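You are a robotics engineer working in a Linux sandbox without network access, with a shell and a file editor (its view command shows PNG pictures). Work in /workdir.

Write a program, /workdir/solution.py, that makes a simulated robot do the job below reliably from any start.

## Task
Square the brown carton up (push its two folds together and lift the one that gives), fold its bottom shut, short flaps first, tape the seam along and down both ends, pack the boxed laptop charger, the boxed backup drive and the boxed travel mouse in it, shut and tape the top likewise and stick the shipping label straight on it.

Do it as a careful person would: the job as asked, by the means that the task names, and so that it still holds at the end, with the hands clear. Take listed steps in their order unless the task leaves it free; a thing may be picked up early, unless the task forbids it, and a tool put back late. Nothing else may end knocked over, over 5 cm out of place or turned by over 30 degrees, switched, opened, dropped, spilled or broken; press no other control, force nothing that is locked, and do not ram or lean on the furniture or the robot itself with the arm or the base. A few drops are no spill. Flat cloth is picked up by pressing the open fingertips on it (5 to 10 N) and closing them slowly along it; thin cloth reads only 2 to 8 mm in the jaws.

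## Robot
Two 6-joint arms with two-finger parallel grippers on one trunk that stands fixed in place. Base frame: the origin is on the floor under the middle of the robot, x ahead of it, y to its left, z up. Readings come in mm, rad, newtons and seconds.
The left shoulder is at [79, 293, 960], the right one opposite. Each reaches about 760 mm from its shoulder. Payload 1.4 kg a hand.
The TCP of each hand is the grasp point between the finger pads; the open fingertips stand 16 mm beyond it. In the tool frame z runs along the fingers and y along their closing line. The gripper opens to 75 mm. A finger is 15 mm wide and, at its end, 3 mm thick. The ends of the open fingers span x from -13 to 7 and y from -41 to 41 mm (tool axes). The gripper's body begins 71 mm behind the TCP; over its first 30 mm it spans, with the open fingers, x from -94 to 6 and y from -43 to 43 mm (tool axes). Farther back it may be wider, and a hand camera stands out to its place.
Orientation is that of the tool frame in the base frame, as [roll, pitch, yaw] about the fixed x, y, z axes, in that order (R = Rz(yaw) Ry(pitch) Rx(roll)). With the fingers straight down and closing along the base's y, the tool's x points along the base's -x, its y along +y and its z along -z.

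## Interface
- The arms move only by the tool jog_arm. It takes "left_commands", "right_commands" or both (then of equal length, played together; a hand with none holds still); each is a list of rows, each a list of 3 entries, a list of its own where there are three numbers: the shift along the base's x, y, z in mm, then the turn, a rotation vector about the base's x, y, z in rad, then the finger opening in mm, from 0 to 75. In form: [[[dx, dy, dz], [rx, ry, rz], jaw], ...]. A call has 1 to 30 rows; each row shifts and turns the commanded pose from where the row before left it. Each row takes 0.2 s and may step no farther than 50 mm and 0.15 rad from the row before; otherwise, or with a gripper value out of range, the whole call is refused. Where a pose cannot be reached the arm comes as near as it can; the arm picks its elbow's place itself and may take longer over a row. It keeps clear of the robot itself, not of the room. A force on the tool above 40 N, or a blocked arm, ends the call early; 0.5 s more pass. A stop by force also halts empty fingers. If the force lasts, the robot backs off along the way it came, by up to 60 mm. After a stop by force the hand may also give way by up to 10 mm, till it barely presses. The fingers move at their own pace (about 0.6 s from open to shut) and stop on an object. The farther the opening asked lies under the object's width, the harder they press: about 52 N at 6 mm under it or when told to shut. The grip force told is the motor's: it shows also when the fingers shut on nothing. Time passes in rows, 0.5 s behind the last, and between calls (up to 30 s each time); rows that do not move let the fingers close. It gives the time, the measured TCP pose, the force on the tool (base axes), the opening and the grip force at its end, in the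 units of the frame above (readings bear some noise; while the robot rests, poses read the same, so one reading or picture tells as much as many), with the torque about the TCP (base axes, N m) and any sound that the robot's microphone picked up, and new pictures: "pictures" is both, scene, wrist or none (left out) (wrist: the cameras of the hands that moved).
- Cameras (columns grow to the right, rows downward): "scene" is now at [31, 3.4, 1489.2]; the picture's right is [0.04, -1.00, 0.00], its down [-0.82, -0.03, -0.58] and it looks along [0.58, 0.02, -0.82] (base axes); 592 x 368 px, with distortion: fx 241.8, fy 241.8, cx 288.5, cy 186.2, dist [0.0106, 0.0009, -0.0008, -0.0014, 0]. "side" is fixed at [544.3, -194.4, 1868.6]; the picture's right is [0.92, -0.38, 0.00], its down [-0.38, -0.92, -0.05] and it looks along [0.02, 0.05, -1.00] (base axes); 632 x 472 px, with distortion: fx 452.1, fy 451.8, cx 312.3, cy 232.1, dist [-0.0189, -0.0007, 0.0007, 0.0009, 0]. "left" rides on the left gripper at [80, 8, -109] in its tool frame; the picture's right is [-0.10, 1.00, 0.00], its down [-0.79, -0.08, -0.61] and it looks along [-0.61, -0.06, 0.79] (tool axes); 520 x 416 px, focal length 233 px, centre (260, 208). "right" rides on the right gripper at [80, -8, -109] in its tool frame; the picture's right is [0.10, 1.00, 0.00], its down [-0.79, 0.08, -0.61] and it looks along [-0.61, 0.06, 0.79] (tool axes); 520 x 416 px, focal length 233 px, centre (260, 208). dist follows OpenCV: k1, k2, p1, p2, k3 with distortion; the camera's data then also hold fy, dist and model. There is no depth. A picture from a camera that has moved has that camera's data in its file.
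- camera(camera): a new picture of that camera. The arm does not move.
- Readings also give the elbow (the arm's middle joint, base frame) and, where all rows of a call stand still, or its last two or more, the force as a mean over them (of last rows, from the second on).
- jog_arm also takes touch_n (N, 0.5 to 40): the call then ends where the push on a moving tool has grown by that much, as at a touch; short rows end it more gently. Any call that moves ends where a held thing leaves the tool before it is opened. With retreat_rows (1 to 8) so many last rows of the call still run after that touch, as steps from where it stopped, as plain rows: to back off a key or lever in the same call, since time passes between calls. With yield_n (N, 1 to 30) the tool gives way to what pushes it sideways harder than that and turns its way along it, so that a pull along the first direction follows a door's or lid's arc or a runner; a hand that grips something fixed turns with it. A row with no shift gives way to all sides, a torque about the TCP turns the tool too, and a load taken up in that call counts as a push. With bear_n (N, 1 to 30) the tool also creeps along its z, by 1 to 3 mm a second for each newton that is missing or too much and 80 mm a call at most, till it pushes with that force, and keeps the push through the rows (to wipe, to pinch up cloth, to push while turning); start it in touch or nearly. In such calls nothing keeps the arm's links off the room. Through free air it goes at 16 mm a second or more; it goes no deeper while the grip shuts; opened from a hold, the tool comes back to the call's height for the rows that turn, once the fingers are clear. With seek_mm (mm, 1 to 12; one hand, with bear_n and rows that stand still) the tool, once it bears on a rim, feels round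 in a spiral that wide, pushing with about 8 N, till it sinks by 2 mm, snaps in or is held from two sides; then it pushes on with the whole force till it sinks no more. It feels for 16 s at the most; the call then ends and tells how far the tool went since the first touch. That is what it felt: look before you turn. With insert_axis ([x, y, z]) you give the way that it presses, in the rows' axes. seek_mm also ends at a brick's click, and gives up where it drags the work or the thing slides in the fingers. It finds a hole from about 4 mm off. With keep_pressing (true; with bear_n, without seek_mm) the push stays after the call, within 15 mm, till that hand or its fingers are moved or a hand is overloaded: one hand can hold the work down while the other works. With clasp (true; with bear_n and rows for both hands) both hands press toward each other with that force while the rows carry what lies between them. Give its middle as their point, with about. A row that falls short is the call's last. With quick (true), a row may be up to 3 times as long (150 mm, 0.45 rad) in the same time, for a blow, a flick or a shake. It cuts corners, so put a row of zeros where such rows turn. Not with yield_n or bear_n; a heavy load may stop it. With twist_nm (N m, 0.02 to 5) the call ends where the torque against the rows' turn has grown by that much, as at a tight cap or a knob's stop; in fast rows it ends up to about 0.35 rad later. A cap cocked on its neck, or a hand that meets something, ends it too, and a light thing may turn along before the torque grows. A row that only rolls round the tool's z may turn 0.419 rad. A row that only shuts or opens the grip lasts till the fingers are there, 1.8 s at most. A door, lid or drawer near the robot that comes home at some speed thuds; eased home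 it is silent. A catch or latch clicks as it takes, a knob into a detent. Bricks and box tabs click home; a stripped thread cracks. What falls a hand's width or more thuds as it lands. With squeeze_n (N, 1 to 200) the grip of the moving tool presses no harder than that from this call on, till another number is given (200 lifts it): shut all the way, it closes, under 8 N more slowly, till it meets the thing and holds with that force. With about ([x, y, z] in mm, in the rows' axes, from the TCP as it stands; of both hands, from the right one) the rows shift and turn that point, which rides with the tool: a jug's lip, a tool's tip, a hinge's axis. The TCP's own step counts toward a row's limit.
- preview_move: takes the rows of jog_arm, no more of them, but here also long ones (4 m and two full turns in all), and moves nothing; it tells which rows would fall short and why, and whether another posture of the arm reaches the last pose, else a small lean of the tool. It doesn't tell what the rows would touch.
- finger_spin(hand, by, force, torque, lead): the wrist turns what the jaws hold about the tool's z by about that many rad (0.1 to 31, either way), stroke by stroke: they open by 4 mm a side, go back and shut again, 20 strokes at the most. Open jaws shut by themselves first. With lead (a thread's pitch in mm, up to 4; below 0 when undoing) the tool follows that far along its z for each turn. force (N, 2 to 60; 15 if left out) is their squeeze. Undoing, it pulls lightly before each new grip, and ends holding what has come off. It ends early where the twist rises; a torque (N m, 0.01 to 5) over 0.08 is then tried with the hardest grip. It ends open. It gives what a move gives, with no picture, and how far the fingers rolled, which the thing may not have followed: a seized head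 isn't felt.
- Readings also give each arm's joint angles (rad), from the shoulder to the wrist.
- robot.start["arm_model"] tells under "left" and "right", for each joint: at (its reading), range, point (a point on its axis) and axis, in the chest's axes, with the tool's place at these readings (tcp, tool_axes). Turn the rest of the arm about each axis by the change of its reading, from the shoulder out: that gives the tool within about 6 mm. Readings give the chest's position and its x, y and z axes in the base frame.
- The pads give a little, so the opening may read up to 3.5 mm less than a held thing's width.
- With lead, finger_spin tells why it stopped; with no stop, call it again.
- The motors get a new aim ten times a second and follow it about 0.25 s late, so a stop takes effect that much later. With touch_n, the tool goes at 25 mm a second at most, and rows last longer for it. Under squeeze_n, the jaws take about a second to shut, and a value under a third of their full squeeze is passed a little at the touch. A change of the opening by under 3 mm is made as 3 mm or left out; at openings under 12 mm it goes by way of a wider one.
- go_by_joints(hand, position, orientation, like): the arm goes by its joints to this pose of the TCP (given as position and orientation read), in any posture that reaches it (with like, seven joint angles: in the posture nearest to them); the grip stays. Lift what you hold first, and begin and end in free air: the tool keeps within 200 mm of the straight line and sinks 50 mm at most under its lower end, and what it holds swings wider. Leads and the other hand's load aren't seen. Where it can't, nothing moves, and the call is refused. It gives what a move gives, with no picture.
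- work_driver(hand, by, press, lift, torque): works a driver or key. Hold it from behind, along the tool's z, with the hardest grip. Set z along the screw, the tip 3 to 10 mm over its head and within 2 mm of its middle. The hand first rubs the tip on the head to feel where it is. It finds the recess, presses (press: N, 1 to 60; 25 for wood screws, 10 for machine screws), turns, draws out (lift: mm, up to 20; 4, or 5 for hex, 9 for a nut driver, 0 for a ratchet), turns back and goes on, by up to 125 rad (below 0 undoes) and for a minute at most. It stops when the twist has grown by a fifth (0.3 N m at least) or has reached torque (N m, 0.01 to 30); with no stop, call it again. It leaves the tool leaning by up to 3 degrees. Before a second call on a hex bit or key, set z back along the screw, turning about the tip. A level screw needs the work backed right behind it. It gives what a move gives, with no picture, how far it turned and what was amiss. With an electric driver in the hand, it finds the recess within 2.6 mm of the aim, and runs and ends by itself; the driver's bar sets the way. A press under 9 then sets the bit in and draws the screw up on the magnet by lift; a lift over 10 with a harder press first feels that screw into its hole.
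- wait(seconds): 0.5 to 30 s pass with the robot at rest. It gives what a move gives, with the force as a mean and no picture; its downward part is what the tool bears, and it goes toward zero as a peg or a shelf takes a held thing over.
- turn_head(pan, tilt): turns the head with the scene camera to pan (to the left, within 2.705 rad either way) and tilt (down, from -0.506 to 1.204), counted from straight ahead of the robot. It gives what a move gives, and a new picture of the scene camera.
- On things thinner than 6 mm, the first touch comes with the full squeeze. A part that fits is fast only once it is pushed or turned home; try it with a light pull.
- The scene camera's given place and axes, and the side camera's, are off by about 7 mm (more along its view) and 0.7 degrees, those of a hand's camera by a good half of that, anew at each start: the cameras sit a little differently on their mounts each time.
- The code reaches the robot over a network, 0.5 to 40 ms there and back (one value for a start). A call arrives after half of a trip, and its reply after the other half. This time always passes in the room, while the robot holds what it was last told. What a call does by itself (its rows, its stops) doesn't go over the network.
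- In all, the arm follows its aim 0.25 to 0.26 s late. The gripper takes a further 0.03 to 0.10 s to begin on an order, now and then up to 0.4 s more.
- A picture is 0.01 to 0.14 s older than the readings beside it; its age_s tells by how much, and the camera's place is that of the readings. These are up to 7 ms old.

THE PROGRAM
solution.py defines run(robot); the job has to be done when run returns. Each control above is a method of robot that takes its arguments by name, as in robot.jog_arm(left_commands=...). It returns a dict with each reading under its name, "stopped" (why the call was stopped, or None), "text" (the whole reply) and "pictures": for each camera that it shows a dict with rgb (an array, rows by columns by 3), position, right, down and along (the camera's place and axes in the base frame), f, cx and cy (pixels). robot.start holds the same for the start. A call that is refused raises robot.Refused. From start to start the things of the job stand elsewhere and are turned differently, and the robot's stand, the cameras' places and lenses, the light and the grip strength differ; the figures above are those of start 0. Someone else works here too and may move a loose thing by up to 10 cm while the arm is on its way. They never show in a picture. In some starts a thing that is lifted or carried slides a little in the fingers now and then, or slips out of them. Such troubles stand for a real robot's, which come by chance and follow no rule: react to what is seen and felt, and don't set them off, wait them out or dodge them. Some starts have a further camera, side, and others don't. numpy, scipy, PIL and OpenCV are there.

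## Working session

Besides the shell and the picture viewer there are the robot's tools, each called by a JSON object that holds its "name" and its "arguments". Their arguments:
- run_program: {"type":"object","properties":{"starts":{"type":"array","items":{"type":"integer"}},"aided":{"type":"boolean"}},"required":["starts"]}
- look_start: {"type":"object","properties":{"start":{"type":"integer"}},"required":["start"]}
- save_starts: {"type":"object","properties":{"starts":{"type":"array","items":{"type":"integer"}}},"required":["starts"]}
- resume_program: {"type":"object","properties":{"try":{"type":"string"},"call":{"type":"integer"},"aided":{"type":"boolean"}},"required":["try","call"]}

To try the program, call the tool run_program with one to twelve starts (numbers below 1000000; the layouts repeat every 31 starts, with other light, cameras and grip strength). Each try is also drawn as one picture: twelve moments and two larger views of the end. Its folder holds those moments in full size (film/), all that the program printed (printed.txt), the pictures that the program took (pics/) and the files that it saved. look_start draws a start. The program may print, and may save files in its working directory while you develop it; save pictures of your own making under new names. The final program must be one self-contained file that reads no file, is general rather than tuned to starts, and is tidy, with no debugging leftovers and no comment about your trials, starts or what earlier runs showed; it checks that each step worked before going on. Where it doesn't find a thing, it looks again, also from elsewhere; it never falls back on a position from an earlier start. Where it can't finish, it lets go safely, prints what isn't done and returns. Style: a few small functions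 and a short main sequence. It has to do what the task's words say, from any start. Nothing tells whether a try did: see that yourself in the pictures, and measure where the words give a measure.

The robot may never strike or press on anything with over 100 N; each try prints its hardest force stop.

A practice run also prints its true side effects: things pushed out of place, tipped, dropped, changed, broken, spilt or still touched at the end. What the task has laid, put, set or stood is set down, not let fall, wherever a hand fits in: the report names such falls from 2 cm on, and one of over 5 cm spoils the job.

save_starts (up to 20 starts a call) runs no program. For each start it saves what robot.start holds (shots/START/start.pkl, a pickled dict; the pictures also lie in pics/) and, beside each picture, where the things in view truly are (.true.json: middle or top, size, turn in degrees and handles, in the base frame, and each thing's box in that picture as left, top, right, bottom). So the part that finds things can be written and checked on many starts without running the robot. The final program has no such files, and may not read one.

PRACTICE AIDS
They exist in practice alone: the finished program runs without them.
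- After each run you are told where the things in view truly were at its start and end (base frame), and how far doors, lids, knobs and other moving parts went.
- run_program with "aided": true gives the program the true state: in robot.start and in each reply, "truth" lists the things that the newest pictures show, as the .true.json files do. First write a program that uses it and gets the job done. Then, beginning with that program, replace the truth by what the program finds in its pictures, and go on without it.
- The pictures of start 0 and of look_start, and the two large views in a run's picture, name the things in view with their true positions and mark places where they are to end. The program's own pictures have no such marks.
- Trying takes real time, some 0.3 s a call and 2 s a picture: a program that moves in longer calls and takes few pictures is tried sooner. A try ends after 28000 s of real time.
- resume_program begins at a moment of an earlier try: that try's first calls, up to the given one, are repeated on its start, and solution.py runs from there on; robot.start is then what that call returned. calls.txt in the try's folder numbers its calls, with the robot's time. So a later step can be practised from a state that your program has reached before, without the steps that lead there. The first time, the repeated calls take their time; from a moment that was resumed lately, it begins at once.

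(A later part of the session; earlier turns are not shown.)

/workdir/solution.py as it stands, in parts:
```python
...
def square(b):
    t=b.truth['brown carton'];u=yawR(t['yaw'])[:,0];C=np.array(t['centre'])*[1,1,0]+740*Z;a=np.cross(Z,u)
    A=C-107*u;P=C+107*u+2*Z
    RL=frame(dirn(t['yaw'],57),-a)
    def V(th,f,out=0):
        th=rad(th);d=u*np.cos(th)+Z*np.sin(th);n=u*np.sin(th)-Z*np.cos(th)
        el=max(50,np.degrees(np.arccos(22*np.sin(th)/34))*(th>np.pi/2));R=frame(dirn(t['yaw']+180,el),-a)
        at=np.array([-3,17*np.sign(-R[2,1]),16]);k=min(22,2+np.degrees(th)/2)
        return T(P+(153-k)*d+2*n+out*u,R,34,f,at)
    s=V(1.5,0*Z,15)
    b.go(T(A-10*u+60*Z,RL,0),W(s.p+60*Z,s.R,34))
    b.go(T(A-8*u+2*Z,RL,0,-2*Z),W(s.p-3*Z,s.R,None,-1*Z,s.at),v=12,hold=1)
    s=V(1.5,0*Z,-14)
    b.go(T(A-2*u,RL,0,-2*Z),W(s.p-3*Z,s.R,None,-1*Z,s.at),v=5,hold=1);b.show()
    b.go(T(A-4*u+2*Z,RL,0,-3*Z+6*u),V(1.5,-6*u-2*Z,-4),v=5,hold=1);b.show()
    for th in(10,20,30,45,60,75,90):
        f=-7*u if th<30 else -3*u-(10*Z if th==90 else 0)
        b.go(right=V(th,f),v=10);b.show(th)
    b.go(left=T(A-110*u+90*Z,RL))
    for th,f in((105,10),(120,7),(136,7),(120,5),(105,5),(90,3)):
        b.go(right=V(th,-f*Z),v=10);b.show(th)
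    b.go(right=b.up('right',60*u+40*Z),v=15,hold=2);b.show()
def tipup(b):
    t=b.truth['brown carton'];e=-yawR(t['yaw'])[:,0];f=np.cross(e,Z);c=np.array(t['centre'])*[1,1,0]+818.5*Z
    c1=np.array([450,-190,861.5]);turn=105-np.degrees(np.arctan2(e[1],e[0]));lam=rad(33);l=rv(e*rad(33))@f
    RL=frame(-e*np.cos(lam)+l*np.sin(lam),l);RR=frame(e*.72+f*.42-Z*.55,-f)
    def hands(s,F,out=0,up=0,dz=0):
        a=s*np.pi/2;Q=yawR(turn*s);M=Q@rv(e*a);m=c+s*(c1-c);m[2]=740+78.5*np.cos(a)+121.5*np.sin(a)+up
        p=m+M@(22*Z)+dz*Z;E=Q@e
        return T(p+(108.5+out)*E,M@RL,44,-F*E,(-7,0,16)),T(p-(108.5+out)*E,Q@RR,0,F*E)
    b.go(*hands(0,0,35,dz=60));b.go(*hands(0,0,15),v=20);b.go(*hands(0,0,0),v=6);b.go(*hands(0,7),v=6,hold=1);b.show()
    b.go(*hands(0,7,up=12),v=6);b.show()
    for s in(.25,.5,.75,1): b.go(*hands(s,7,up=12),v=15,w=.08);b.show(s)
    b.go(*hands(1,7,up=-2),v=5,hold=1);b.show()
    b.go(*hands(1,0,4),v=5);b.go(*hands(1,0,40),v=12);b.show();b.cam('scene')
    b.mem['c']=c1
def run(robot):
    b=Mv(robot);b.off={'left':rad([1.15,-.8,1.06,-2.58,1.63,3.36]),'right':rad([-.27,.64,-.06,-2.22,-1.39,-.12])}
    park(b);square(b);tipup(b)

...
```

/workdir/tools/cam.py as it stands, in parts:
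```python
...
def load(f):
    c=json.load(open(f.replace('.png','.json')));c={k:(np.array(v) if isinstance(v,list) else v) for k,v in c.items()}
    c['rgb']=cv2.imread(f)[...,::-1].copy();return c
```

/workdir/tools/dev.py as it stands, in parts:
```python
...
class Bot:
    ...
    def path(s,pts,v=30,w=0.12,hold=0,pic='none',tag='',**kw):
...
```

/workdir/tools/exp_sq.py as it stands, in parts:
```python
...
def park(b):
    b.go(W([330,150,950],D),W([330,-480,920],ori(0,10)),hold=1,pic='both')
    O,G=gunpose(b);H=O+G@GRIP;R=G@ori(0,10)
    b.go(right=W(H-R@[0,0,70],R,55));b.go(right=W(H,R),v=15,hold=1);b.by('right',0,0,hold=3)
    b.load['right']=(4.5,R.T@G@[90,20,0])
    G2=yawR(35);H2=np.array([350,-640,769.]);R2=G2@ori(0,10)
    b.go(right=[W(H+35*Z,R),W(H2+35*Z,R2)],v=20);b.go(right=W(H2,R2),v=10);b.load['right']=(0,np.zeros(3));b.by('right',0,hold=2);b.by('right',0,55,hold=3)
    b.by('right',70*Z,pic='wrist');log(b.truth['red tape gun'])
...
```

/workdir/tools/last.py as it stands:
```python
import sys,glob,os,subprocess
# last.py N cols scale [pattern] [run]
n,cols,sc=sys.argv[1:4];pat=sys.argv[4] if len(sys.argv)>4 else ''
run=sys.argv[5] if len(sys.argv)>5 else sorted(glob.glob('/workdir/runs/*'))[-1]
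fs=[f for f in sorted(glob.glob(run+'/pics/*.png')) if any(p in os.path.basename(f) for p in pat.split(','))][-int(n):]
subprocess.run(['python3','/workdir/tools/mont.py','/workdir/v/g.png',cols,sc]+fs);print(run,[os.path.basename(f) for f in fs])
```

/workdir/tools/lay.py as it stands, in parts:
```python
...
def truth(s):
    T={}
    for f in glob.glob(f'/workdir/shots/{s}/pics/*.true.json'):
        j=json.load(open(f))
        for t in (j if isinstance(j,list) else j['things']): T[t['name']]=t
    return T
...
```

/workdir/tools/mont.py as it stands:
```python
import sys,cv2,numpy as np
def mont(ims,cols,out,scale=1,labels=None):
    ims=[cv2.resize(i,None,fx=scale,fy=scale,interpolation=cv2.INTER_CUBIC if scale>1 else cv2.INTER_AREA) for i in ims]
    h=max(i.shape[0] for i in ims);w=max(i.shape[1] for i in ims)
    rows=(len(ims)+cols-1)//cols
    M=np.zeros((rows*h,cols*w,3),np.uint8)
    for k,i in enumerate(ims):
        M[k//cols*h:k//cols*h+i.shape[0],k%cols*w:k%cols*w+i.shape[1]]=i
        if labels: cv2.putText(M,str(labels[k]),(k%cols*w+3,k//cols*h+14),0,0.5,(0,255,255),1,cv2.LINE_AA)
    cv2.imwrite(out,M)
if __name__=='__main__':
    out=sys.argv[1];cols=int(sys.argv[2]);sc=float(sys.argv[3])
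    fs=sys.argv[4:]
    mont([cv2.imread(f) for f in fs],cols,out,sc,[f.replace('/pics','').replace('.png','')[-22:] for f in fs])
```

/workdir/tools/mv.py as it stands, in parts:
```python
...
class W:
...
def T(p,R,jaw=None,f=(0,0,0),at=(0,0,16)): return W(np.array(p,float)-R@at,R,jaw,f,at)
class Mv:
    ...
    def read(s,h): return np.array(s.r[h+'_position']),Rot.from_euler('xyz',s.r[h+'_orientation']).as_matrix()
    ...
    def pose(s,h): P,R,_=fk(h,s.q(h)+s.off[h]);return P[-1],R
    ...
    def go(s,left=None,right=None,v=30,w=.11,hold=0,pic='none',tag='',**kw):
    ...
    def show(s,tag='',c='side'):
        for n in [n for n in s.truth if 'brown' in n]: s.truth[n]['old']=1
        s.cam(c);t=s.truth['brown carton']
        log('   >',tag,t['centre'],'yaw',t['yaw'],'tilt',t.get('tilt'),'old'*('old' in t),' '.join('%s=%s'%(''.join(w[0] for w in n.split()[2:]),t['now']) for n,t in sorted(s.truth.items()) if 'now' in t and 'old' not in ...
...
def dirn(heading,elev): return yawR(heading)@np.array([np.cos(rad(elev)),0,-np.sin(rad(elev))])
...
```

View /workdir/runs/017_start1/film.png

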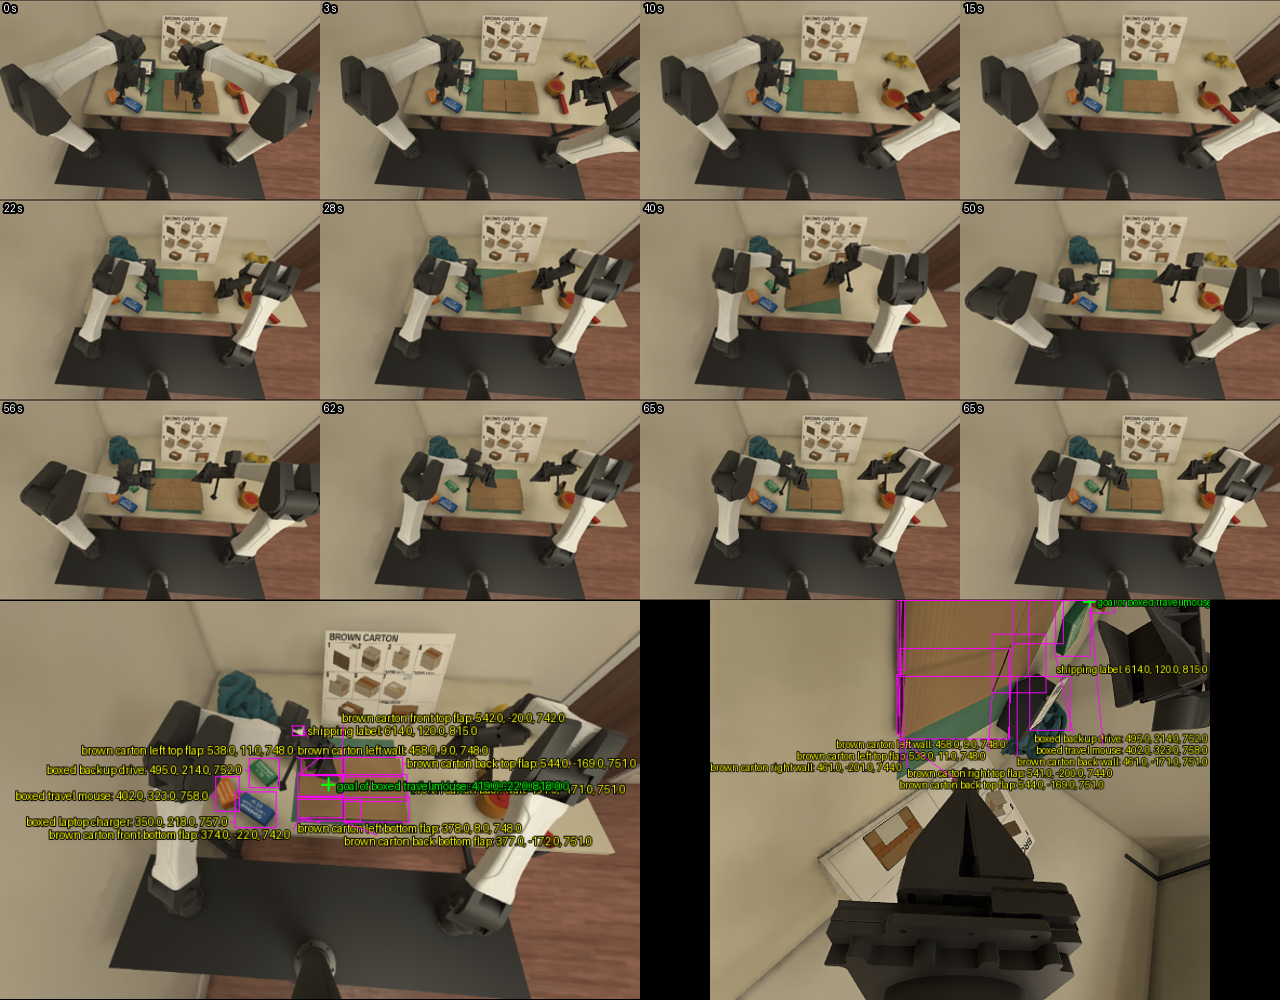

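```bash
cd /workdir; sed -n 12,40p runs/017_start1/log.txt | cut -c1-130; echo; grep -n "lw=" runs/014_start1/log.txt | head -3; sed -n 12,36p runs/014_start1/log.txt | cut -c1-130
```

```text
 18.0 l [448   8 797] e [-2  6 -3] [1 0 0] F [-2  0  0] g0  
 18.0 r [ 447 -380  811] e [ 0 -6 -4] [-1 -1  1] F [-2  1  0] g34  
 19.9 l [446   5 740] e [-4  5 -2] [1 0 0] F [-2  2  4] g0  
 19.9 r [ 450 -390  741] e [ 0 -3  0] [-1  0  1] F [0 1 2] g34  
 21.9 l [445   2 741] e [-5  8  1] [1 1 0] F [-3  9  9] g0  
 21.9 r [ 447 -364  738] e [-3 -6 -3] [-1  0  1] F [ 1 -4  2] g34  
   >  [450.0, -115.0, 742.0] yaw -90.0 tilt 0  lw=2.0 
 23.2 l [451 -10 744] e [ 1 -6  2] [-1 -1 -1] F [-3  1  1] g0  
 23.2 r [ 452 -359  746] e [2 9 2] [ 2  0 -1] F [-2  0  0] g34  
   >  [452.0, -110.0, 744.0] yaw -90.0 tilt 1  lw=2.0 
 24.4 r [ 450 -356  767] e [ 0 10  2] [ 2  1 -1] F [ 2 -4  0] g34  
   > 10 [452.0, -110.0, 750.0] yaw -90.0 tilt 4  lw=2.0 
 25.7 r [ 451 -343  791] e [ 1 12  3] [ 3  1 -1] F [ 2 -2 -1] g34  
   > 20 [452.0, -109.0, 759.0] yaw -90.0 tilt 10  lw=2.0 
 26.9 r [ 451 -334  809] e [1 7 1] [ 2  0 -1] F [ 3 -2  0] g34  
   > 30 [452.0, -108.0, 766.0] yaw -90.0 tilt 14  lw=2.0 
 28.2 r [ 448 -312  834] e [-2  4  0] [1 0 0] F [ 2 -2  0] g34  
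   > 45 [452.0, -105.0, 777.0] yaw -90.0 tilt 20  lw=2.0 
 29.6 r [ 449 -286  855] e [-1  4  0] [1 1 0] F [ 2 -1  0] g34  
   > 60 [453.0, -101.0, 787.0] yaw -90.0 tilt 26  lw=2.0 
 30.9 r [ 447 -255  870] e [-3  2  2] [1 1 0] F [ 0 -6  3] g34  
   > 75 [452.0, -97.0, 795.0] yaw -90.0 tilt 31  lw=2.0 
 32.3 r [ 445 -247  868] e [ -5 -23  -5] [-4  0  1] F [  2 -23  18] g36  
   > 90 [451.0, -90.0, 797.0] yaw -90.0 tilt 32  lw=2.0 
 33.8 l [454  67 800] e [  4 -35 -30] [0 0 1] F [ 1 -1  0] g0 stopped in row 4 (right hand): the held thing left the tool; the com
 35.1 r [ 448 -196  861] e [-2 -6 -8] [-1  0  1] F [3 0 2] g35  
   > 105 [449.0, -30.0, 794.0] yaw -89.0 tilt 30  lw=2.0 
 36.5 r [ 445 -154  860] e [-5  4  3] [3 1 1] F [ 1 -2  4] g35  
   > 120 [446.0, 13.0, 794.0] yaw -89.0 tilt 30  lw=2.0 

16:   >  [450.0, -115.0, 742.0] yaw -90.0 tilt 0  bbf=0.0 btf=0.0 fbf=0.0 ftf=0.0 lbf=0.0 ltf=0.0 lw=2.0 rbf=-0.0 
19:   >  [450.0, -108.0, 742.0] yaw -90.0 tilt 0  bbf=0.0 btf=0.0 fbf=0.0 ftf=0.0 lbf=0.0 ltf=0.0 lw=2.0 rbf=-0.0 
21:   > 10 [450.0, -104.0, 743.0] yaw -89.0 tilt 0  bbf=0.0 btf=0.0 fbf=0.0 ftf=0.0 lbf=0.0 ltf=0.0 lw=4.4 rbf=-0.0 
 18.2 l [447   7 799] e [-3  5 -1] [1 0 0] F [-3  0  0] g0  
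 18.2 r [ 446 -380  813] e [-1 -6 -2] [-1 -1  1] F [-2  2  0] g34  
 20.1 l [437  11 736] e [-13  13  -4] [1 4 0] F [ 0 13 30] g0  
 20.1 r [ 447 -390  744] e [-3 -2  0] [0 0 1] F [0 0 3] g34  
   >  [450.0, -115.0, 742.0] yaw -90.0 tilt 0  bbf=0.0 btf=0.0 fbf=0.0 ftf=0.0 lbf=0.0 ltf=0.0 lw=2.0 rbf=-0.0 
 21.5 l [438   6 739] e [-12  12  -1] [1 3 0] F [1 2 5] g0 stopped in row 4 (left hand): the force on the tool passed its limit at
 21.5 r [ 447 -363  745] e [-3  9  2] [2 1 0] F [-2  0  0] g34 stopped in row 4 (left hand): the force on the tool passed its limi
   >  [450.0, -108.0, 742.0] yaw -90.0 tilt 0  bbf=0.0 btf=0.0 fbf=0.0 ftf=0.0 lbf=0.0 ltf=0.0 lw=2.0 rbf=-0.0 
 22.6 r [ 446 -350  761] e [-4 16 -4] [2 1 2] F [ 2 -9 -1] g34  ['stops so far: 1, the hardest at 42 N']
   > 10 [450.0, -104.0, 743.0] yaw -89.0 tilt 0  bbf=0.0 btf=0.0 fbf=0.0 ftf=0.0 lbf=0.0 ltf=0.0 lw=4.4 rbf=-0.0 
 23.8 r [ 450 -345  781] e [ 0 11 -7] [0 0 2] F [  2 -11   0] g35  ['stops so far: 1, the hardest at 42 N']
   > 20 [451.0, -103.0, 742.0] yaw -89.0 tilt 0  bbf=0.0 btf=0.0 fbf=0.0 ftf=0.0 lbf=0.0 ltf=0.0 lw=13.6 rbf=-0.0 
 25.1 r [ 451 -339  803] e [ 1  2 -6] [-1 -1  2] F [ 3 -9  2] g34  ['stops so far: 1, the hardest at 42 N']
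   > 30 [451.0, -104.0, 742.0] yaw -88.0 tilt 0  bbf=0.0 btf=0.0 fbf=0.0 ftf=0.0 lbf=0.0 ltf=0.0 lw=22.2 rbf=-0.0 
 26.4 r [ 450 -323  828] e [ 0 -7 -5] [-3 -1  3] F [  2 -16   8] g34  ['stops so far: 1, the hardest at 42 N']
   > 45 [451.0, -103.0, 742.0] yaw -88.0 tilt 0  bbf=0.0 btf=0.0 fbf=0.0 ftf=0.0 lbf=0.0 ltf=0.0 lw=34.1 rbf=-0.0 rtf=-0.0 
 27.8 r [ 449 -300  853] e [ -1 -10  -1] [-4 -1  3] F [  2 -18  16] g34  ['stops so far: 1, the hardest at 42 N']
   > 60 [451.0, -103.0, 742.0] yaw -88.0 tilt 0  bbf=0.0 btf=0.0 fbf=0.0 ftf=0.0 lbf=0.0 ltf=0.0 lw=47.5 rbf=-0.0 rtf=-0.0 
 29.2 r [ 446 -232  888] e [-4 26 20] [ 7  1 -1] F [ 2 -3 11] g33  ['stops so far: 1, the hardest at 42 N']
   > 75 [451.0, -104.0, 743.0] yaw -89.0 tilt 1  bbf=0.0 btf=0.0 fbf=0.1 ftf=0.0 lbf=0.0 ltf=0.0 lw=81.3 rbf=-0.0 rtf=-0.0 
 30.6 r [ 444 -187  887] e [-6 37 14] [11  3 -1] F [ 4 -2 20] g32  ['stops so far: 1, the hardest at 42 N']
   > 90 [450.0, -104.0, 744.0] yaw -89.0 tilt 1  bbf=0.0 btf=0.0 fbf=0.1 lbf=0.0 ltf=3.6 lw=99.5 rbf=-0.0 rtf=-0.0 rw=99.5 
 32.4 l [449 106 820] e [ -1   4 -10] [2 1 0] F [ 2 -1 -1] g0  ['stops so far: 1, the hardest at 42 N']
   >  [450.0, -105.0, 742.0] yaw -89.0 tilt 0  bbf=0.0 btf=0.0 lbf=0.0 ltf=1.3 lw=99.0 rbf=-0.0 rtf=-0.0 rw=99.0 
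 34.1 l [330 147 925] e [ 0 -3 -9] [-1  0 -1] F [1 0 1] g0  ['stops so far: 1, the hardest at 42 N']
```

```bash
cd /workdir
python3 - <<'E'
s=open('solution.py').read()
a=s.index("    b.go(T(A-8*u+2*Z");z=s.index("    b.go(left=T(A-110")
s=s[:a]+'''    b.go(T(A-8*u+2*Z,RL,0,-2*Z),W(s.p-3*Z,s.R,None,-1*Z,s.at),v=12,hold=1)
    s=V(1.5,0*Z,-14)
    b.go(T(A-2*u,RL,0,-3*Z),W(s.p-3*Z,s.R,None,-1*Z,s.at),v=5,hold=1);b.show()
    b.go(T(A-2*u,RL,0,-8*Z+6*u),V(1.5,-6*u-3*Z,-6),v=5,hold=1);b.show()
    b.go(T(A-2*u,RL,0,-10*Z+10*u),V(3,-12*u-2*Z,-6),v=5,hold=1);b.show()
    for th in(10,20,30,45,60,75,90):
        f=-12*u if th<20 else -7*u if th<40 else -3*u-(10*Z if th==90 else 0)
        b.go(T(A-2*u,RL,0,-8*Z+(10 if th<20 else 4)*u),V(th,f),v=10);b.show(th)
'''+s[z:]
s=s.replace("park(b);square(b);tipup(b)","square(b);tipup(b)")
open('solution.py','w').write(s)
E
python3 solution.py; sed -n 1,14p runs/017_start1/calls.txt | cut -c1-100
```

```text
dry ok
1 3.4 s jog_arm
2 4.7 s jog_arm
3 6.5 s jog_arm
4 8.0 s jog_arm
5 10.3 s jog_arm
6 11.7 s jog_arm
7 12.8 s jog_arm
8 14.3 s jog_arm
9 15.4 s jog_arm
10 18.0 s jog_arm
11 19.9 s jog_arm
12 21.9 s jog_arm
13 21.9 s camera
14 23.2 s jog_arm
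```

{"name": "resume_program", "arguments": {"try": "017_start1", "call": 9, "aided": true}}

```text
start 1: the program ran to its end; ended at 65 s after 58 calls; force stops 0; side effects: none; picture: runs/018_start1/film.png
truly, at the start (base frame, mm): brown carton middle [450.0, -115.0, 742.0], turned -90.0 degrees; boxed laptop charger middle [350.0, 186.0, 757.0], turned 62.0 degrees; brown carton inside top [410.0, -115.0, 818.0], turned -90.0 degrees; boxed backup drive middle [489.0, 132.0, 752.0], turned -122.0 degrees; boxed travel mouse middle [402.0, 323.0, 758.0], turned 32.0 degrees; shipping label middle [614.0, 120.0, 815.0], turned -90.0 degrees; brown carton left bottom flap middle [370.0, -85.0, 748.0], turned to 0.0 degrees (shut 90.0, open 0.0); brown carton front bottom flap middle [366.0, -115.0, 742.0], turned to 0.0 degrees (shut 90.0, open 0.0); brown carton left wall middle [450.0, -85.0, 748.0], turned to 2.0 degrees (shut 90.0, open 0.0); brown carton back bottom flap middle [366.0, -265.0, 751.0], turned to 0.0 degrees (shut 90.0, open 0.0); brown carton back wall middle [450.0, -265.0, 751.0], turned to 178.0 degrees (shut 90.0, open 0.0); brown carton left top flap middle [530.0, -85.0, 748.0], turned to 0.0 degrees (shut 90.0, open 0.0); brown carton front top flap middle [534.0, -115.0, 742.0], turned to 0.0 degrees (shut 90.0, open 0.0); brown carton back top flap middle [534.0, -265.0, 751.0], turned to 0.0 degrees (shut 90.0, open 0.0); label feeder middle [640.0, 120.0, 777.0], turned -90.0 degrees
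truly, at the end (base frame, mm): brown carton middle [463.0, -33.0, 742.0], turned -90.0 degrees; boxed laptop charger middle [350.0, 220.0, 757.0], turned 60.0 degrees; brown carton inside top [423.0, -33.0, 819.0], turned -90.0 degrees; boxed backup drive middle [495.0, 216.0, 752.0], turned -132.0 degrees; boxed travel mouse middle [402.0, 323.0, 758.0], turned 32.0 degrees; shipping label middle [614.0, 120.0, 815.0], turned -90.0 degrees; brown carton left wall middle [463.0, -3.0, 748.0], turned to 2.0 degrees (shut 90.0, open 0.0); brown carton left bottom flap middle [383.0, -3.0, 748.0], turned to 0.4 degrees (shut 90.0, open 0.0); brown carton front bottom flap middle [379.0, -33.0, 742.0], turned to -0.0 degrees (shut 90.0, open 0.0); brown carton left top flap middle [543.0, -3.0, 748.0], turned to 0.3 degrees (shut 90.0, open 0.0); brown carton front top flap middle [546.0, -33.0, 742.0], turned to 0.0 degrees (shut 90.0, open 0.0); brown carton right wall middle [462.0, -213.0, 744.0], turned to 2.0 degrees (shut 90.0, open 0.0); brown carton right top flap middle [542.0, -213.0, 744.0], turned to 0.1 degrees (shut 90.0, open 0.0); brown carton back wall middle [462.0, -183.0, 751.0], turned to 178.0 degrees (shut 90.0, open 0.0); brown carton back bottom flap middle [379.0, -183.0, 751.0], turned to 0.4 degrees (shut 90.0, open 0.0); brown carton back top flap middle [546.0, -183.0, 751.0], turned to 0.2 degrees (shut 90.0, open 0.0)
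truly, parts that move: brown carton left bottom flap turns from 90 (shut) to 0 (open) degrees: 0 at the start, 0 to 0.4 on the way, 0.4 at the end; brown carton front bottom flap turns from 90 (shut) to 0 (open) degrees: 0 at the start, 0 to 0.1 on the way, -0 at the end; brown carton left wall turns from 90 (shut) to 0 (open) degrees: 2 at the start, 2 to 2 on the way, 2 at the end; brown carton back bottom flap turns from 90 (shut) to 0 (open) degrees: 0 at the start, 0 to 0.4 on the way, 0.4 at the end; brown carton back wall turns from 90 (shut) to 0 (open) degrees: 178 at the start, 178 to 178 on the way, 178 at the end; brown carton left top flap turns from 90 (shut) to 0 (open) degrees: 0 at the start, 0 to 0.3 on the way, 0.3 at the end; brown carton front top flap turns from 90 (shut) to 0 (open) degrees: 0 at the start, 0 to 0 on the way, 0 at the end; brown carton back top flap turns from 90 (shut) to 0 (open) degrees: 0 at the start, 0 to 0.2 on the way, 0.2 at the end
```

```bash
cd /workdir; sed -n 1,32p runs/018_start1/log.txt | cut -c1-100; ls runs/018_start1/pics | head -8
```

```text
 18.0 l [448   8 797] e [-2  6 -3] [1 0 0] F [-1  2  0] g0  
 18.0 r [ 447 -380  811] e [ 0 -6 -4] [-1 -1  1] F [-2  1  0] g34  
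 19.9 l [447   5 741] e [-3  5 -1] [1 0 0] F [0 1 4] g0  
 19.9 r [ 450 -391  741] e [ 0 -3  0] [-1  0  1] F [0 1 2] g34  
 21.9 l [446   3 740] e [-4  9  0] [1 1 0] F [-2  7  8] g0  
 21.9 r [ 447 -364  738] e [-3 -6 -3] [-1  0  1] F [ 2 -4  3] g34  
   >  [450.0, -115.0, 742.0] yaw -90.0 tilt 0  lw=2.0 
 23.1 l [445   2 740] e [-5  8  0] [1 1 0] F [ 2 12 14] g0  
 23.1 r [ 452 -357  746] e [2 9 2] [2 0 0] F [0 0 0] g34  
   >  [451.0, -107.0, 744.0] yaw -89.0 tilt 1  lw=2.0 
 24.2 l [444   1 740] e [-6  7  0] [1 1 0] F [ 1 14 16] g0  
 24.2 r [ 450 -344  756] e [ 0 22  8] [ 6  1 -2] F [ 0 -2  0] g34  
   >  [451.0, -98.0, 747.0] yaw -90.0 tilt 3  lw=2.0 
 25.2 l [445   0 740] e [-5  6  0] [1 1 0] F [-4 15 13] g0  
 25.2 r [ 448 -340  775] e [-2 27  9] [ 7  2 -2] F [ 0 -1 -1] g34  
   > 10 [450.0, -97.0, 753.0] yaw -90.0 tilt 6  lw=2.0 
 26.4 l [446   1 739] e [-4  7 -1] [1 1 0] F [-2  8 13] g0  
 26.4 r [ 450 -336  796] e [ 0 19  8] [ 5  1 -2] F [ 2 -2  0] g34  
   > 20 [451.0, -97.0, 760.0] yaw -90.0 tilt 10  lw=2.0 
 27.5 l [446   1 739] e [-4  7 -1] [1 1 0] F [-3  9 13] g0  
 27.5 r [ 451 -326  813] e [ 1 14  5] [ 4  1 -1] F [ 3 -3 -1] g34  
   > 30 [451.0, -96.0, 766.0] yaw -90.0 tilt 13  lw=2.0 
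 28.9 l [446   2 739] e [-4  8 -1] [1 1 0] F [-2  9 13] g0  
 28.9 r [ 450 -309  836] e [0 7 3] [ 2  0 -1] F [ 3 -2 -1] g34  
   > 45 [451.0, -93.0, 775.0] yaw -90.0 tilt 19  lw=2.0 
 30.2 l [446   2 739] e [-4  8 -1] [1 1 0] F [-3  8 13] g0  
 30.2 r [ 448 -285  856] e [-2  5  2] [2 0 0] F [ 2 -2  0] g34  
   > 60 [451.0, -90.0, 785.0] yaw -90.0 tilt 24  lw=2.0 
 31.6 l [446   1 740] e [-4  7  0] [1 1 0] F [-2 10 14] g0  
 31.6 r [ 449 -253  869] e [-1  4  1] [1 1 0] F [ 2 -2 -1] g34  
   > 75 [452.0, -86.0, 794.0] yaw -89.0 tilt 30  lw=2.0 
 33.0 l [446   1 739] e [-4  7 -1] [1 1 0] F [-2 10 12] g0  
012_right.json
012_right.png
017_side.json
017_side.png
020_side.json
020_side.png
022_side.json
022_side.png
```

```bash
cd /workdir; python3 - <<'E'
import sys;sys.path.insert(0,'tools')
import cv2,numpy as np,json,glob
from cam import *
ims=[]
for f in ['runs/018_start1/pics/017_side','runs/018_start1/pics/022_side','runs/018_start1/pics/030_side',sorted(glob.glob('runs/014_start1/pics/*side.png'))[2][:-4]]:
    im=cv2.imread(f+'.png');j=json.load(open(f+'.json'))
    ims.append(cv2.resize(im,None,fx=.7,fy=.7))
cv2.imwrite('v/g.png',np.vstack([np.hstack(ims[:2]),np.hstack(ims[2:])]))
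E
cat tools/cam.py | head -30
```

```text
import numpy as np, cv2, json
def project(c,P):
    P=np.asarray(P,float)-c['position'];z=P@np.array(c['along']);z=np.maximum(z,1e-3)
    x=P@np.array(c['right'])/z;y=P@np.array(c['down'])/z
    if 'dist' in c:
        k1,k2,p1,p2,k3=c['dist'];r=np.minimum(x*x+y*y,4);g=1+k1*r+k2*r*r+k3*r**3
        x,y=x*g+2*p1*x*y+p2*(r+2*x*x),y*g+p1*(r+2*y*y)+2*p2*x*y
    return np.stack([c['cx']+c['f']*x,c['cy']+c.get('fy',c['f'])*y],-1)
def topview(c,z=740,x0=100,x1=900,y0=-800,y1=500,s=2):
    X,Y=np.meshgrid(np.arange(x1,x0,-s),np.arange(y1,y0,-s),indexing='ij')
    uv=project(c,np.stack([X,Y,X*0+z],-1)).astype(np.float32)
    return cv2.remap(c['rgb'],uv[...,0],uv[...,1],cv2.INTER_CUBIC)
def load(f):
    c=json.load(open(f.replace('.png','.json')));c={k:(np.array(v) if isinstance(v,list) else v) for k,v in c.items()}
    c['rgb']=cv2.imread(f)[...,::-1].copy();return c[ WARN:0@0.034] global loadsave.cpp:275 findDecoder imread_('runs/018_start1/pics/030_side.png'): can't open/read file: check file path/integrity
Traceback (most recent call last):
  File "<stdin>", line 6, in <module>
FileNotFoundError: [Errno 2] No such file or directory: 'runs/018_start1/pics/030_side.json'
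```

View /workdir/v/g.png

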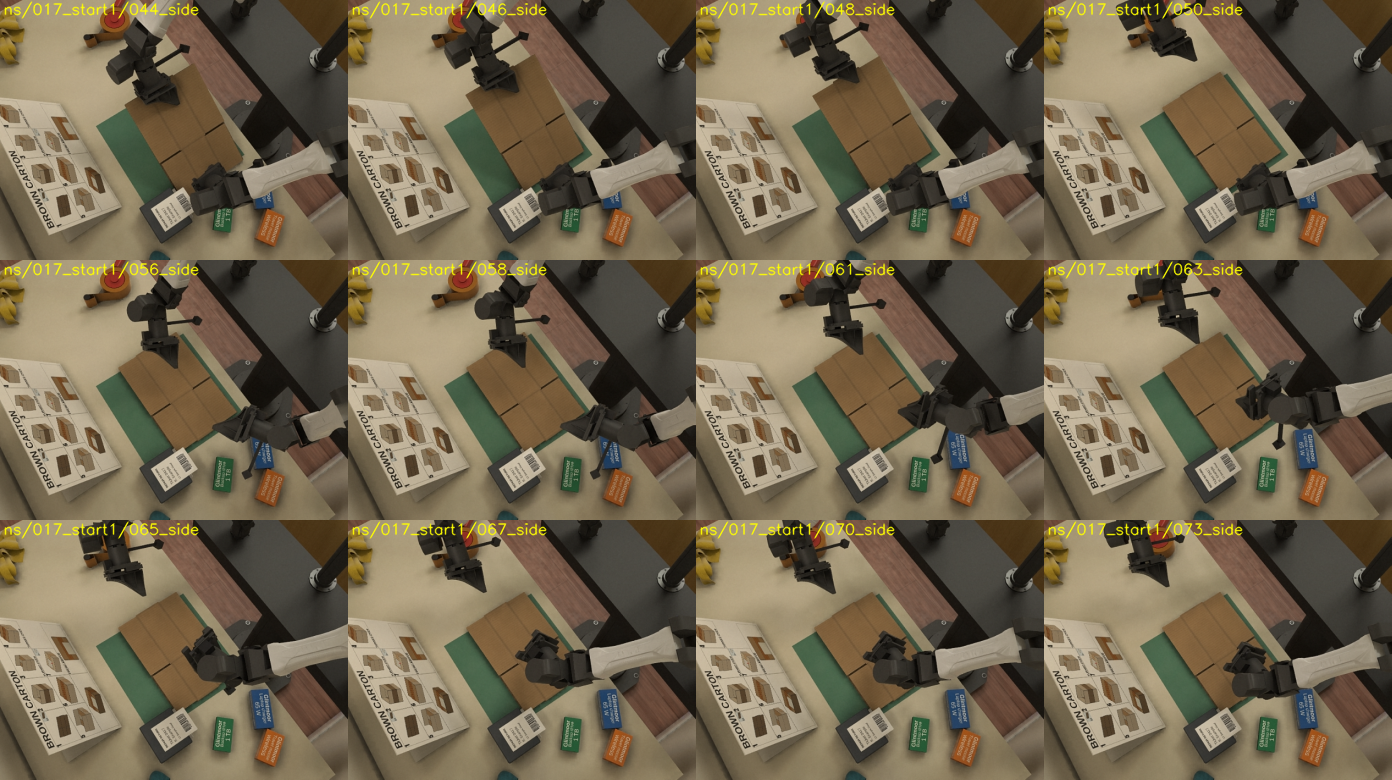

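```bash
cd /workdir; python3 - <<'E'
s=open('solution.py').read()
a=s.index("    b.go(T(A-8*u+2*Z");z=s.index("    b.go(left=T(A-110")
s=s[:a]+'''    b.go(T(A-2*u+2*Z,RL,0,-2*Z),W(s.p-3*Z,s.R,None,-1*Z,s.at),v=12,hold=1)
    s=V(1.5,0*Z,-14)
    b.go(T(A-2*u,RL,0,-6*Z),W(s.p-3*Z,s.R,None,-1*Z,s.at),v=5,hold=1);b.show()
    for th,F in((1.5,4),(2,7),(3,10),(3,12),(6,12),(10,12),(15,12),(20,10),(30,7),(45,5),(60,4),(75,4),(90,4)):
        w=V(th,-F*u-2*Z-8*Z*(th==90));b.go(T(A-2*u,RL,0,-6*Z+F*.5*u),w,v=8,hold=1)
        p,R=b.pose('right');e=(p+R@w.at-w.p-w.R@w.at)@u
        if th<16: P+=np.clip(e,-15,3)*u
        b.show((th,P.round()))
'''+s[z:]
s=s.replace("dirn(t['yaw'],57)","dirn(t['yaw'],65)")
open('solution.py','w').write(s)
E
python3 solution.py
```

```text
dry ok
```

{"name": "resume_program", "arguments": {"try": "017_start1", "call": 9, "aided": true}}

```text
start 1: the program ran to its end; ended at 71 s after 66 calls; force stops 0; side effects: carton left is still touched; picture: runs/019_start1/film.png
truly, at the start (base frame, mm): brown carton middle [450.0, -115.0, 742.0], turned -90.0 degrees; boxed laptop charger middle [350.0, 186.0, 757.0], turned 62.0 degrees; brown carton inside top [410.0, -115.0, 818.0], turned -90.0 degrees; boxed backup drive middle [489.0, 132.0, 752.0], turned -122.0 degrees; boxed travel mouse middle [402.0, 323.0, 758.0], turned 32.0 degrees; shipping label middle [614.0, 120.0, 815.0], turned -90.0 degrees; brown carton left bottom flap middle [370.0, -85.0, 748.0], turned to 0.0 degrees (shut 90.0, open 0.0); brown carton front bottom flap middle [366.0, -115.0, 742.0], turned to 0.0 degrees (shut 90.0, open 0.0); brown carton left wall middle [450.0, -85.0, 748.0], turned to 2.0 degrees (shut 90.0, open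 0.0); brown carton back bottom flap middle [366.0, -265.0, 751.0], turned to 0.0 degrees (shut 90.0, open 0.0); brown carton back wall middle [450.0, -265.0, 751.0], turned to 178.0 degrees (shut 90.0, open 0.0); brown carton left top flap middle [530.0, -85.0, 748.0], turned to 0.0 degrees (shut 90.0, open 0.0); brown carton front top flap middle [534.0, -115.0, 742.0], turned to 0.0 degrees (shut 90.0, open 0.0); brown carton back top flap middle [534.0, -265.0, 751.0], turned to 0.0 degrees (shut 90.0, open 0.0); label feeder middle [640.0, 120.0, 777.0], turned -90.0 degrees
truly, at the end (base frame, mm): brown carton middle [415.0, -28.0, 742.0], turned -77.0 degrees; boxed laptop charger middle [350.0, 186.0, 757.0], turned 62.0 degrees; brown carton inside top [376.0, -38.0, 818.0], turned -77.0 degrees; boxed backup drive middle [488.0, 150.0, 752.0], turned -126.0 degrees; boxed travel mouse middle [402.0, 323.0, 758.0], turned 32.0 degrees; shipping label middle [614.0, 120.0, 815.0], turned -90.0 degrees; brown carton left wall middle [403.0, 19.0, 793.0], turned to 40.0 degrees (shut 90.0, open 0.0); brown carton left top flap middle [481.0, 37.0, 793.0], turned to 1.1 degrees (shut 90.0, open 0.0); brown carton back wall middle [441.0, -140.0, 842.0], turned to 140.0 degrees (shut 90.0, open 0.0); brown carton left bottom flap middle [326.0, 1.0, 793.0], turned to 0.0 degrees (shut 90.0, open 0.0); brown carton back top flap middle [523.0, -121.0, 842.0], turned to 0.1 degrees (shut 90.0, open 0.0); brown carton front top flap middle [496.0, -9.0, 742.0], turned to 0.9 degrees (shut 90.0, open 0.0); brown carton back bottom flap middle [360.0, -159.0, 842.0], turned to 0.1 degrees (shut 90.0, open 0.0); brown carton front bottom flap middle [333.0, -48.0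, 742.0], turned to 0.5 degrees (shut 90.0, open 0.0); brown carton right wall middle [452.0, -188.0, 790.0], turned to 40.0 degrees (shut 90.0, open 0.0); brown carton right top flap middle [530.0, -169.0, 790.0], turned to -0.0 degrees (shut 90.0, open 0.0)
truly, parts that move: brown carton left bottom flap turns from 90 (shut) to 0 (open) degrees: 0 at the start, 0 to 0 on the way, 0 at the end; brown carton front bottom flap turns from 90 (shut) to 0 (open) degrees: 0 at the start, 0 to 0.5 on the way, 0.5 at the end; brown carton left wall turns from 90 (shut) to 0 (open) degrees: 2 at the start, 2 to 135 on the way, 40 at the end; brown carton back bottom flap turns from 90 (shut) to 0 (open) degrees: 0 at the start, 0 to 0.1 on the way, 0.1 at the end; brown carton back wall turns from 90 (shut) to 0 (open) degrees: 178 at the start, 45 to 178 on the way, 140 at the end; brown carton left top flap turns from 90 (shut) to 0 (open) degrees: 0 at the start, 0 to 4.2 on the way, 1.1 at the end; brown carton front top flap turns from 90 (shut) to 0 (open) degrees: 0 at the start, 0 to 1.2 on the way, 0.9 at the end; brown carton back top flap turns from 90 (shut) to 0 (open) degrees: 0 at the start, 0 to 0.1 on the way, 0.1 at the end
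```

```bash
cd /workdir; tools/lg 100 110 | head -75
```

```text
 18 l [449 7 798] e [-1 5 -2] [1 0 0] F [-1 2 0] g0 
 18 r [446 -379 813] e [-1 -5 -2] [-2 -1 1] F [-2 1 1] g34 
 19.9 l [447 -1 741] e [-3 5 -1] [1 0 -1] F [0 1 4] g0 
 19.9 r [449 -391 740] e [-1 -4 -1] [-1 0 1] F [0 1 2] g34 
 21.9 l [448 -1 740] e [-2 5 0] [1 0 0] F [2 3 12] g0 
 21.9 r [448 -364 738] e [-2 -6 -3] [-1 0 1] F [2 -4 4] g34 
 > [450, -115, 742] yaw -90 tilt 0 lw=2 
 23 l [447 -1 740] e [-3 5 0] [1 0 0] F [-1 4 9] g0 
 23 r [451 -367 745] e [1 5 1] [1 0 0] F [-2 0 0] g34 
 > (1.5, array([450., -217., 742.])) [450, -115, 743] yaw -90 tilt 1 lw=2 
 24 l [447 -2 740] e [-3 4 0] [1 1 0] F [0 6 9] g0 
 24 r [450 -354 748] e [0 13 3] [3 1 -1] F [1 0 0] g34 
 > (2, array([450., -204., 742.])) [450, -103, 742] yaw -90 tilt 0 lw=2 
 25.2 l [447 -2 741] e [-3 4 1] [1 1 0] F [-2 7 7] g0 
 25.2 r [449 -349 748] e [-1 4 0] [1 0 0] F [1 -10 1] g34 
 > (3, array([450., -200., 742.])) [450, -102, 742] yaw -90 tilt 0 lw=2 
 26.1 l [447 -3 741] e [-3 3 1] [1 1 0] F [2 8 8] g0 
 26.1 r [449 -348 747] e [-1 1 0] [1 0 0] F [1 -14 2] g35 
 > (3, array([450., -199., 742.])) [450, -102, 742] yaw -90 tilt 0 lw=2 
 27.3 l [447 -3 741] e [-3 3 1] [1 1 0] F [0 9 9] g0 
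 27.3 r [453 -347 751] e [3 -1 -5] [0 -1 1] F [2 -14 -1] g35 
 > (6, array([450., -200., 742.])) [452, -102, 742] yaw -90 tilt 0 lw=3 
 28.5 l [447 -3 741] e [-3 3 1] [1 1 0] F [1 9 9] g0 
 28.5 r [456 -347 760] e [6 -3 -6] [0 -2 1] F [2 -13 -1] g35 
 > (10, array([450., -202., 742.])) [453, -102, 742] yaw -89 tilt 0 lw=6.6 
 29.6 l [447 -3 741] e [-3 3 1] [1 1 0] F [1 9 9] g0 
 29.6 r [457 -344 772] e [7 -3 -5] [0 -2 1] F [1 -15 0] g35 
 > (15, array([450., -205., 742.])) [453, -102, 742] yaw -89 tilt 0 lw=11.1 
 30.8 l [447 -2 740] e [-3 4 0] [1 1 0] F [-2 7 8] g0 
 30.8 r [457 -343 783] e [7 -4 -6] [-1 -2 1] F [2 -12 0] g35 
 > (20, array([450., -205., 742.])) [453, -102, 742] yaw -89 tilt 0 lw=15.4 
 32.4 l [447 -2 740] e [-3 4 0] [1 1 0] F [-2 7 9] g0 
 32.4 r [457 -336 799] e [7 -12 -9] [-2 -2 1] F [2 -13 1] g35 
 > (30, array([450., -205., 742.])) [453, -102, 742] yaw -89 tilt 0 lw=22.4 
 34.2 l [447 -2 741] e [-3 4 1] [1 1 0] F [1 5 9] g0 
 34.2 r [457 -322 824] e [7 -23 -9] [-5 -3 2] F [3 -17 8] g35 
 > (45, array([450., -205., 742.])) [453, -102, 742] yaw -89 tilt 0 lw=33.8 
 35.9 l [447 0 739] e [-3 6 -1] [1 1 0] F [-1 6 10] g0 
 35.9 r [456 -298 848] e [6 -26 -6] [-6 -2 2] F [3 -18 16] g34 
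 > (60, array([450., -205., 742.])) [453, -102, 742] yaw -89 tilt 0 lw=47.6 
 37.7 l [447 0 739] e [-3 6 -1] [1 1 0] F [0 6 10] g0 
 37.7 r [455 -228 885] e [5 13 17] [5 0 -1] F [2 -4 13] g33 
 > (75, array([450., -205., 742.])) [452, -103, 743] yaw -89 tilt 1 lw=81.6 
 39.5 l [447 0 739] e [-3 6 -1] [0 1 0] F [2 10 9] g0 
 39.5 r [453 -201 885] e [3 6 12] [4 -1 -1] F [4 -10 23] g33 
 > (90, array([450., -205., 742.])) [452, -104, 743] yaw -90 tilt 1 ltf=4.2 lw=92.1 
 41.2 l [452 102 826] e [2 0 -4] [1 0 1] F [2 -1 0] g0 
 42.5 r [454 -160 878] e [4 14 9] [5 -1 0] F [4 2 14] g33 
 > 105 [452, -104, 742] yaw -90 tilt 0 lw=109.2 
 43.9 r [449 -143 855] e [-1 -1 -2] [0 0 1] F [-2 1 3] g34 
 > 120 [450, -135, 742] yaw -89 tilt 0 lw=129.9 
 45.2 r [447 -116 844] e [-3 -3 9] [1 1 0] F [-1 -6 21] g34 
 > 136 [450, -121, 742] yaw -90 tilt 0 lw=135 
 46.6 r [452 -146 849] e [2 -5 -8] [-2 0 0] F [2 1 1] g34 
 > 120 [450, -148, 742] yaw -90 tilt 0 lw=134.4 
 48 r [454 -178 862] e [4 -4 -7] [-2 -1 0] F [2 0 1] g34 
 > 105 [449, -163, 742] yaw -90 tilt 0 lw=126.4 
 49.3 r [454 -205 876] e [4 2 3] [1 0 -1] F [-1 1 4] g34 
 > 90 [449, -163, 742] yaw -90 tilt 0 lw=114.6 
 51.3 r [452 -266 914] e [2 1 1] [0 0 0] F [-2 0 -1] g34 
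 > [449, -163, 742] yaw -90 tilt 0 lw=82.7 
 56.4 l [450 -17 897] e [1 3 -4] [0 2 1] F [0 0 2] g44 
 56.4 r [447 -308 896] e [-2 -2 -4] [-1 1 0] F [1 -2 -1] g0 
 57.7 l [446 -38 835] e [-3 2 -5] [1 1 -1] F [-1 1 0] g44 
 57.7 r [446 -286 840] e [-3 0 0] [0 1 0] F [0 0 1] g0 
 58.9 l [448 -54 842] e [-1 0 2] [0 -1 -1] F [0 0 2] g44 
 58.9 r [447 -272 838] e [-2 -1 -3] [0 0 0] F [1 0 0] g0 
 60 l [447 -57 844] e [-2 -3 4] [-1 -1 -1] F [-1 5 1] g44 
 60 r [446 -269 839] e [-3 3 -1] [1 1 0] F [1 -6 0] g0 
 > [448, -156, 742] yaw -91 tilt 0 lw=86.2 
 61 l [446 -60 856] e [-3 -5 3] [-1 -1 -2] F [2 6 -2] g44 
 61 r [447 -268 851] e [-2 3 -1] [1 0 1] F [0 -6 -2] g0 
 > [448, -163, 753] yaw -90 tilt 0 lw=89.7 
 62.5 l [452 -76 912] e [2 -15 21] [-4 -5 -3] F [1 1 1] g44 
 62.5 r [462 -270 896] e [-3 8 5] [3 1 0] F [-1 -1 0] g0 
```

```bash
cd /workdir; tools/lg 100 110 | tail -n +75; python3 tools/last.py 8 4 0.55 side >/dev/null
```

```text
 62.5 r [462 -270 896] e [-3 8 5] [3 1 0] F [-1 -1 0] g0 
 > 0.25 [449, -148, 767] yaw -85 tilt 14 lw=66.5 
 64.1 l [456 -82 930] e [6 -15 21] [-4 -5 -3] F [-2 2 0] g44 
 64.1 r [475 -272 917] e [-4 10 8] [4 2 0] F [-2 1 0] g0 
 > 0.5 [450, -134, 742] yaw -84 tilt 0 lw=73.6 
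 65.8 l [456 -84 917] e [7 -11 14] [-3 -4 -1] F [-1 1 0] g44 
 65.8 r [485 -275 912] e [-6 10 9] [4 3 0] F [-2 1 0] g0 
 > 0.75 [450, -134, 742] yaw -84 tilt 0 lw=73.6 
 67.3 l [456 -90 888] e [12 -10 15] [-3 -6 -1] F [-2 0 0] g44 
 67.3 r [493 -278 883] e [-7 11 10] [4 3 -1] F [-2 2 -1] g0 
 > 1 [440, -103, 742] yaw -81 tilt 0 lw=55.1 
 68.7 l [451 -88 873] e [8 -8 13] [-3 -4 -1] F [0 0 2] g44 
 68.7 r [491 -277 871] e [-9 12 11] [4 3 -1] F [0 0 0] g0 
 > [433, -82, 742] yaw -79 tilt 0 lw=45.5 
 69.7 l [443 -78 863] e [1 -3 1] [-1 -1 -1] F [2 -2 1] g44 
 69.7 r [499 -290 865] e [-1 3 3] [1 1 0] F [-2 1 0] g0 
 70.8 l [436 -43 863] e [3 -2 2] [-1 -1 0] F [2 -2 0] g44 
 70.8 r [513 -328 862] e [4 0 1] [0 -1 -1] F [-2 2 0] g0 
 > [415, -28, 742] yaw -77 tilt 0 lw=40 
```

View /workdir/v/g.png

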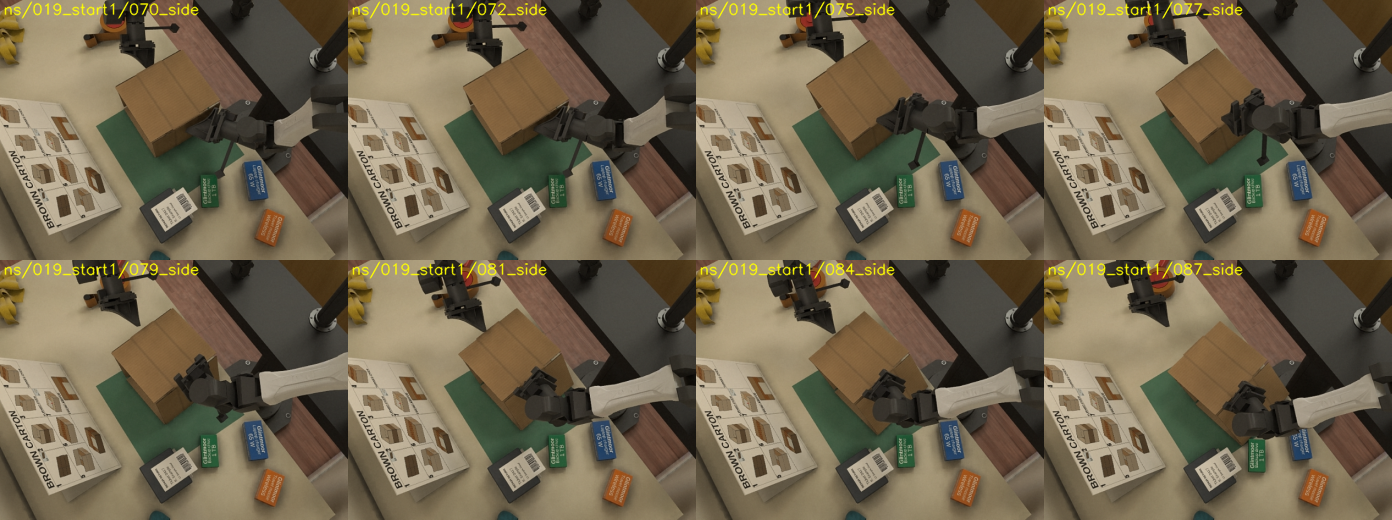

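```bash
cd /workdir
grep -n "" runs/019_start1/calls.txt | sed -n 50,58p | cut -c1-40
python3 - <<'E'
s=open('solution.py').read()
s=s.replace("square(b);tipup(b)\n\n","tipup(b)\n\n").replace("M@RL,44","M@RL,70").replace("for s in(.25,.5,.75,1): b.go(*hands(s,7,up=12),v=15,w=.08);b.show(s)","for s in(.05,.1,.15,.2,.3,.4,.5,.6,.75,.9,1): b.go(*hands(s,7,up=25),v=6,w=.04);b.show(s)").replace("hands(0,7,up=12)","hands(0,7,up=25)")
s=s.replace("    t=b.truth['brown carton'];e=","    b.show();t=b.truth['brown carton'];e=")
open('solution.py','w').write(s)
E
python3 solution.py
```

```text
50:50 48.0 s camera
51:51 49.3 s jog_arm
52:52 49.4 s camera
53:53 51.3 s jog_arm
54:54 51.3 s camera
55:55 56.4 s jog_arm
56:56 57.7 s jog_arm
57:57 58.9 s jog_arm
58:58 60.0 s jog_arm
dry ok
```

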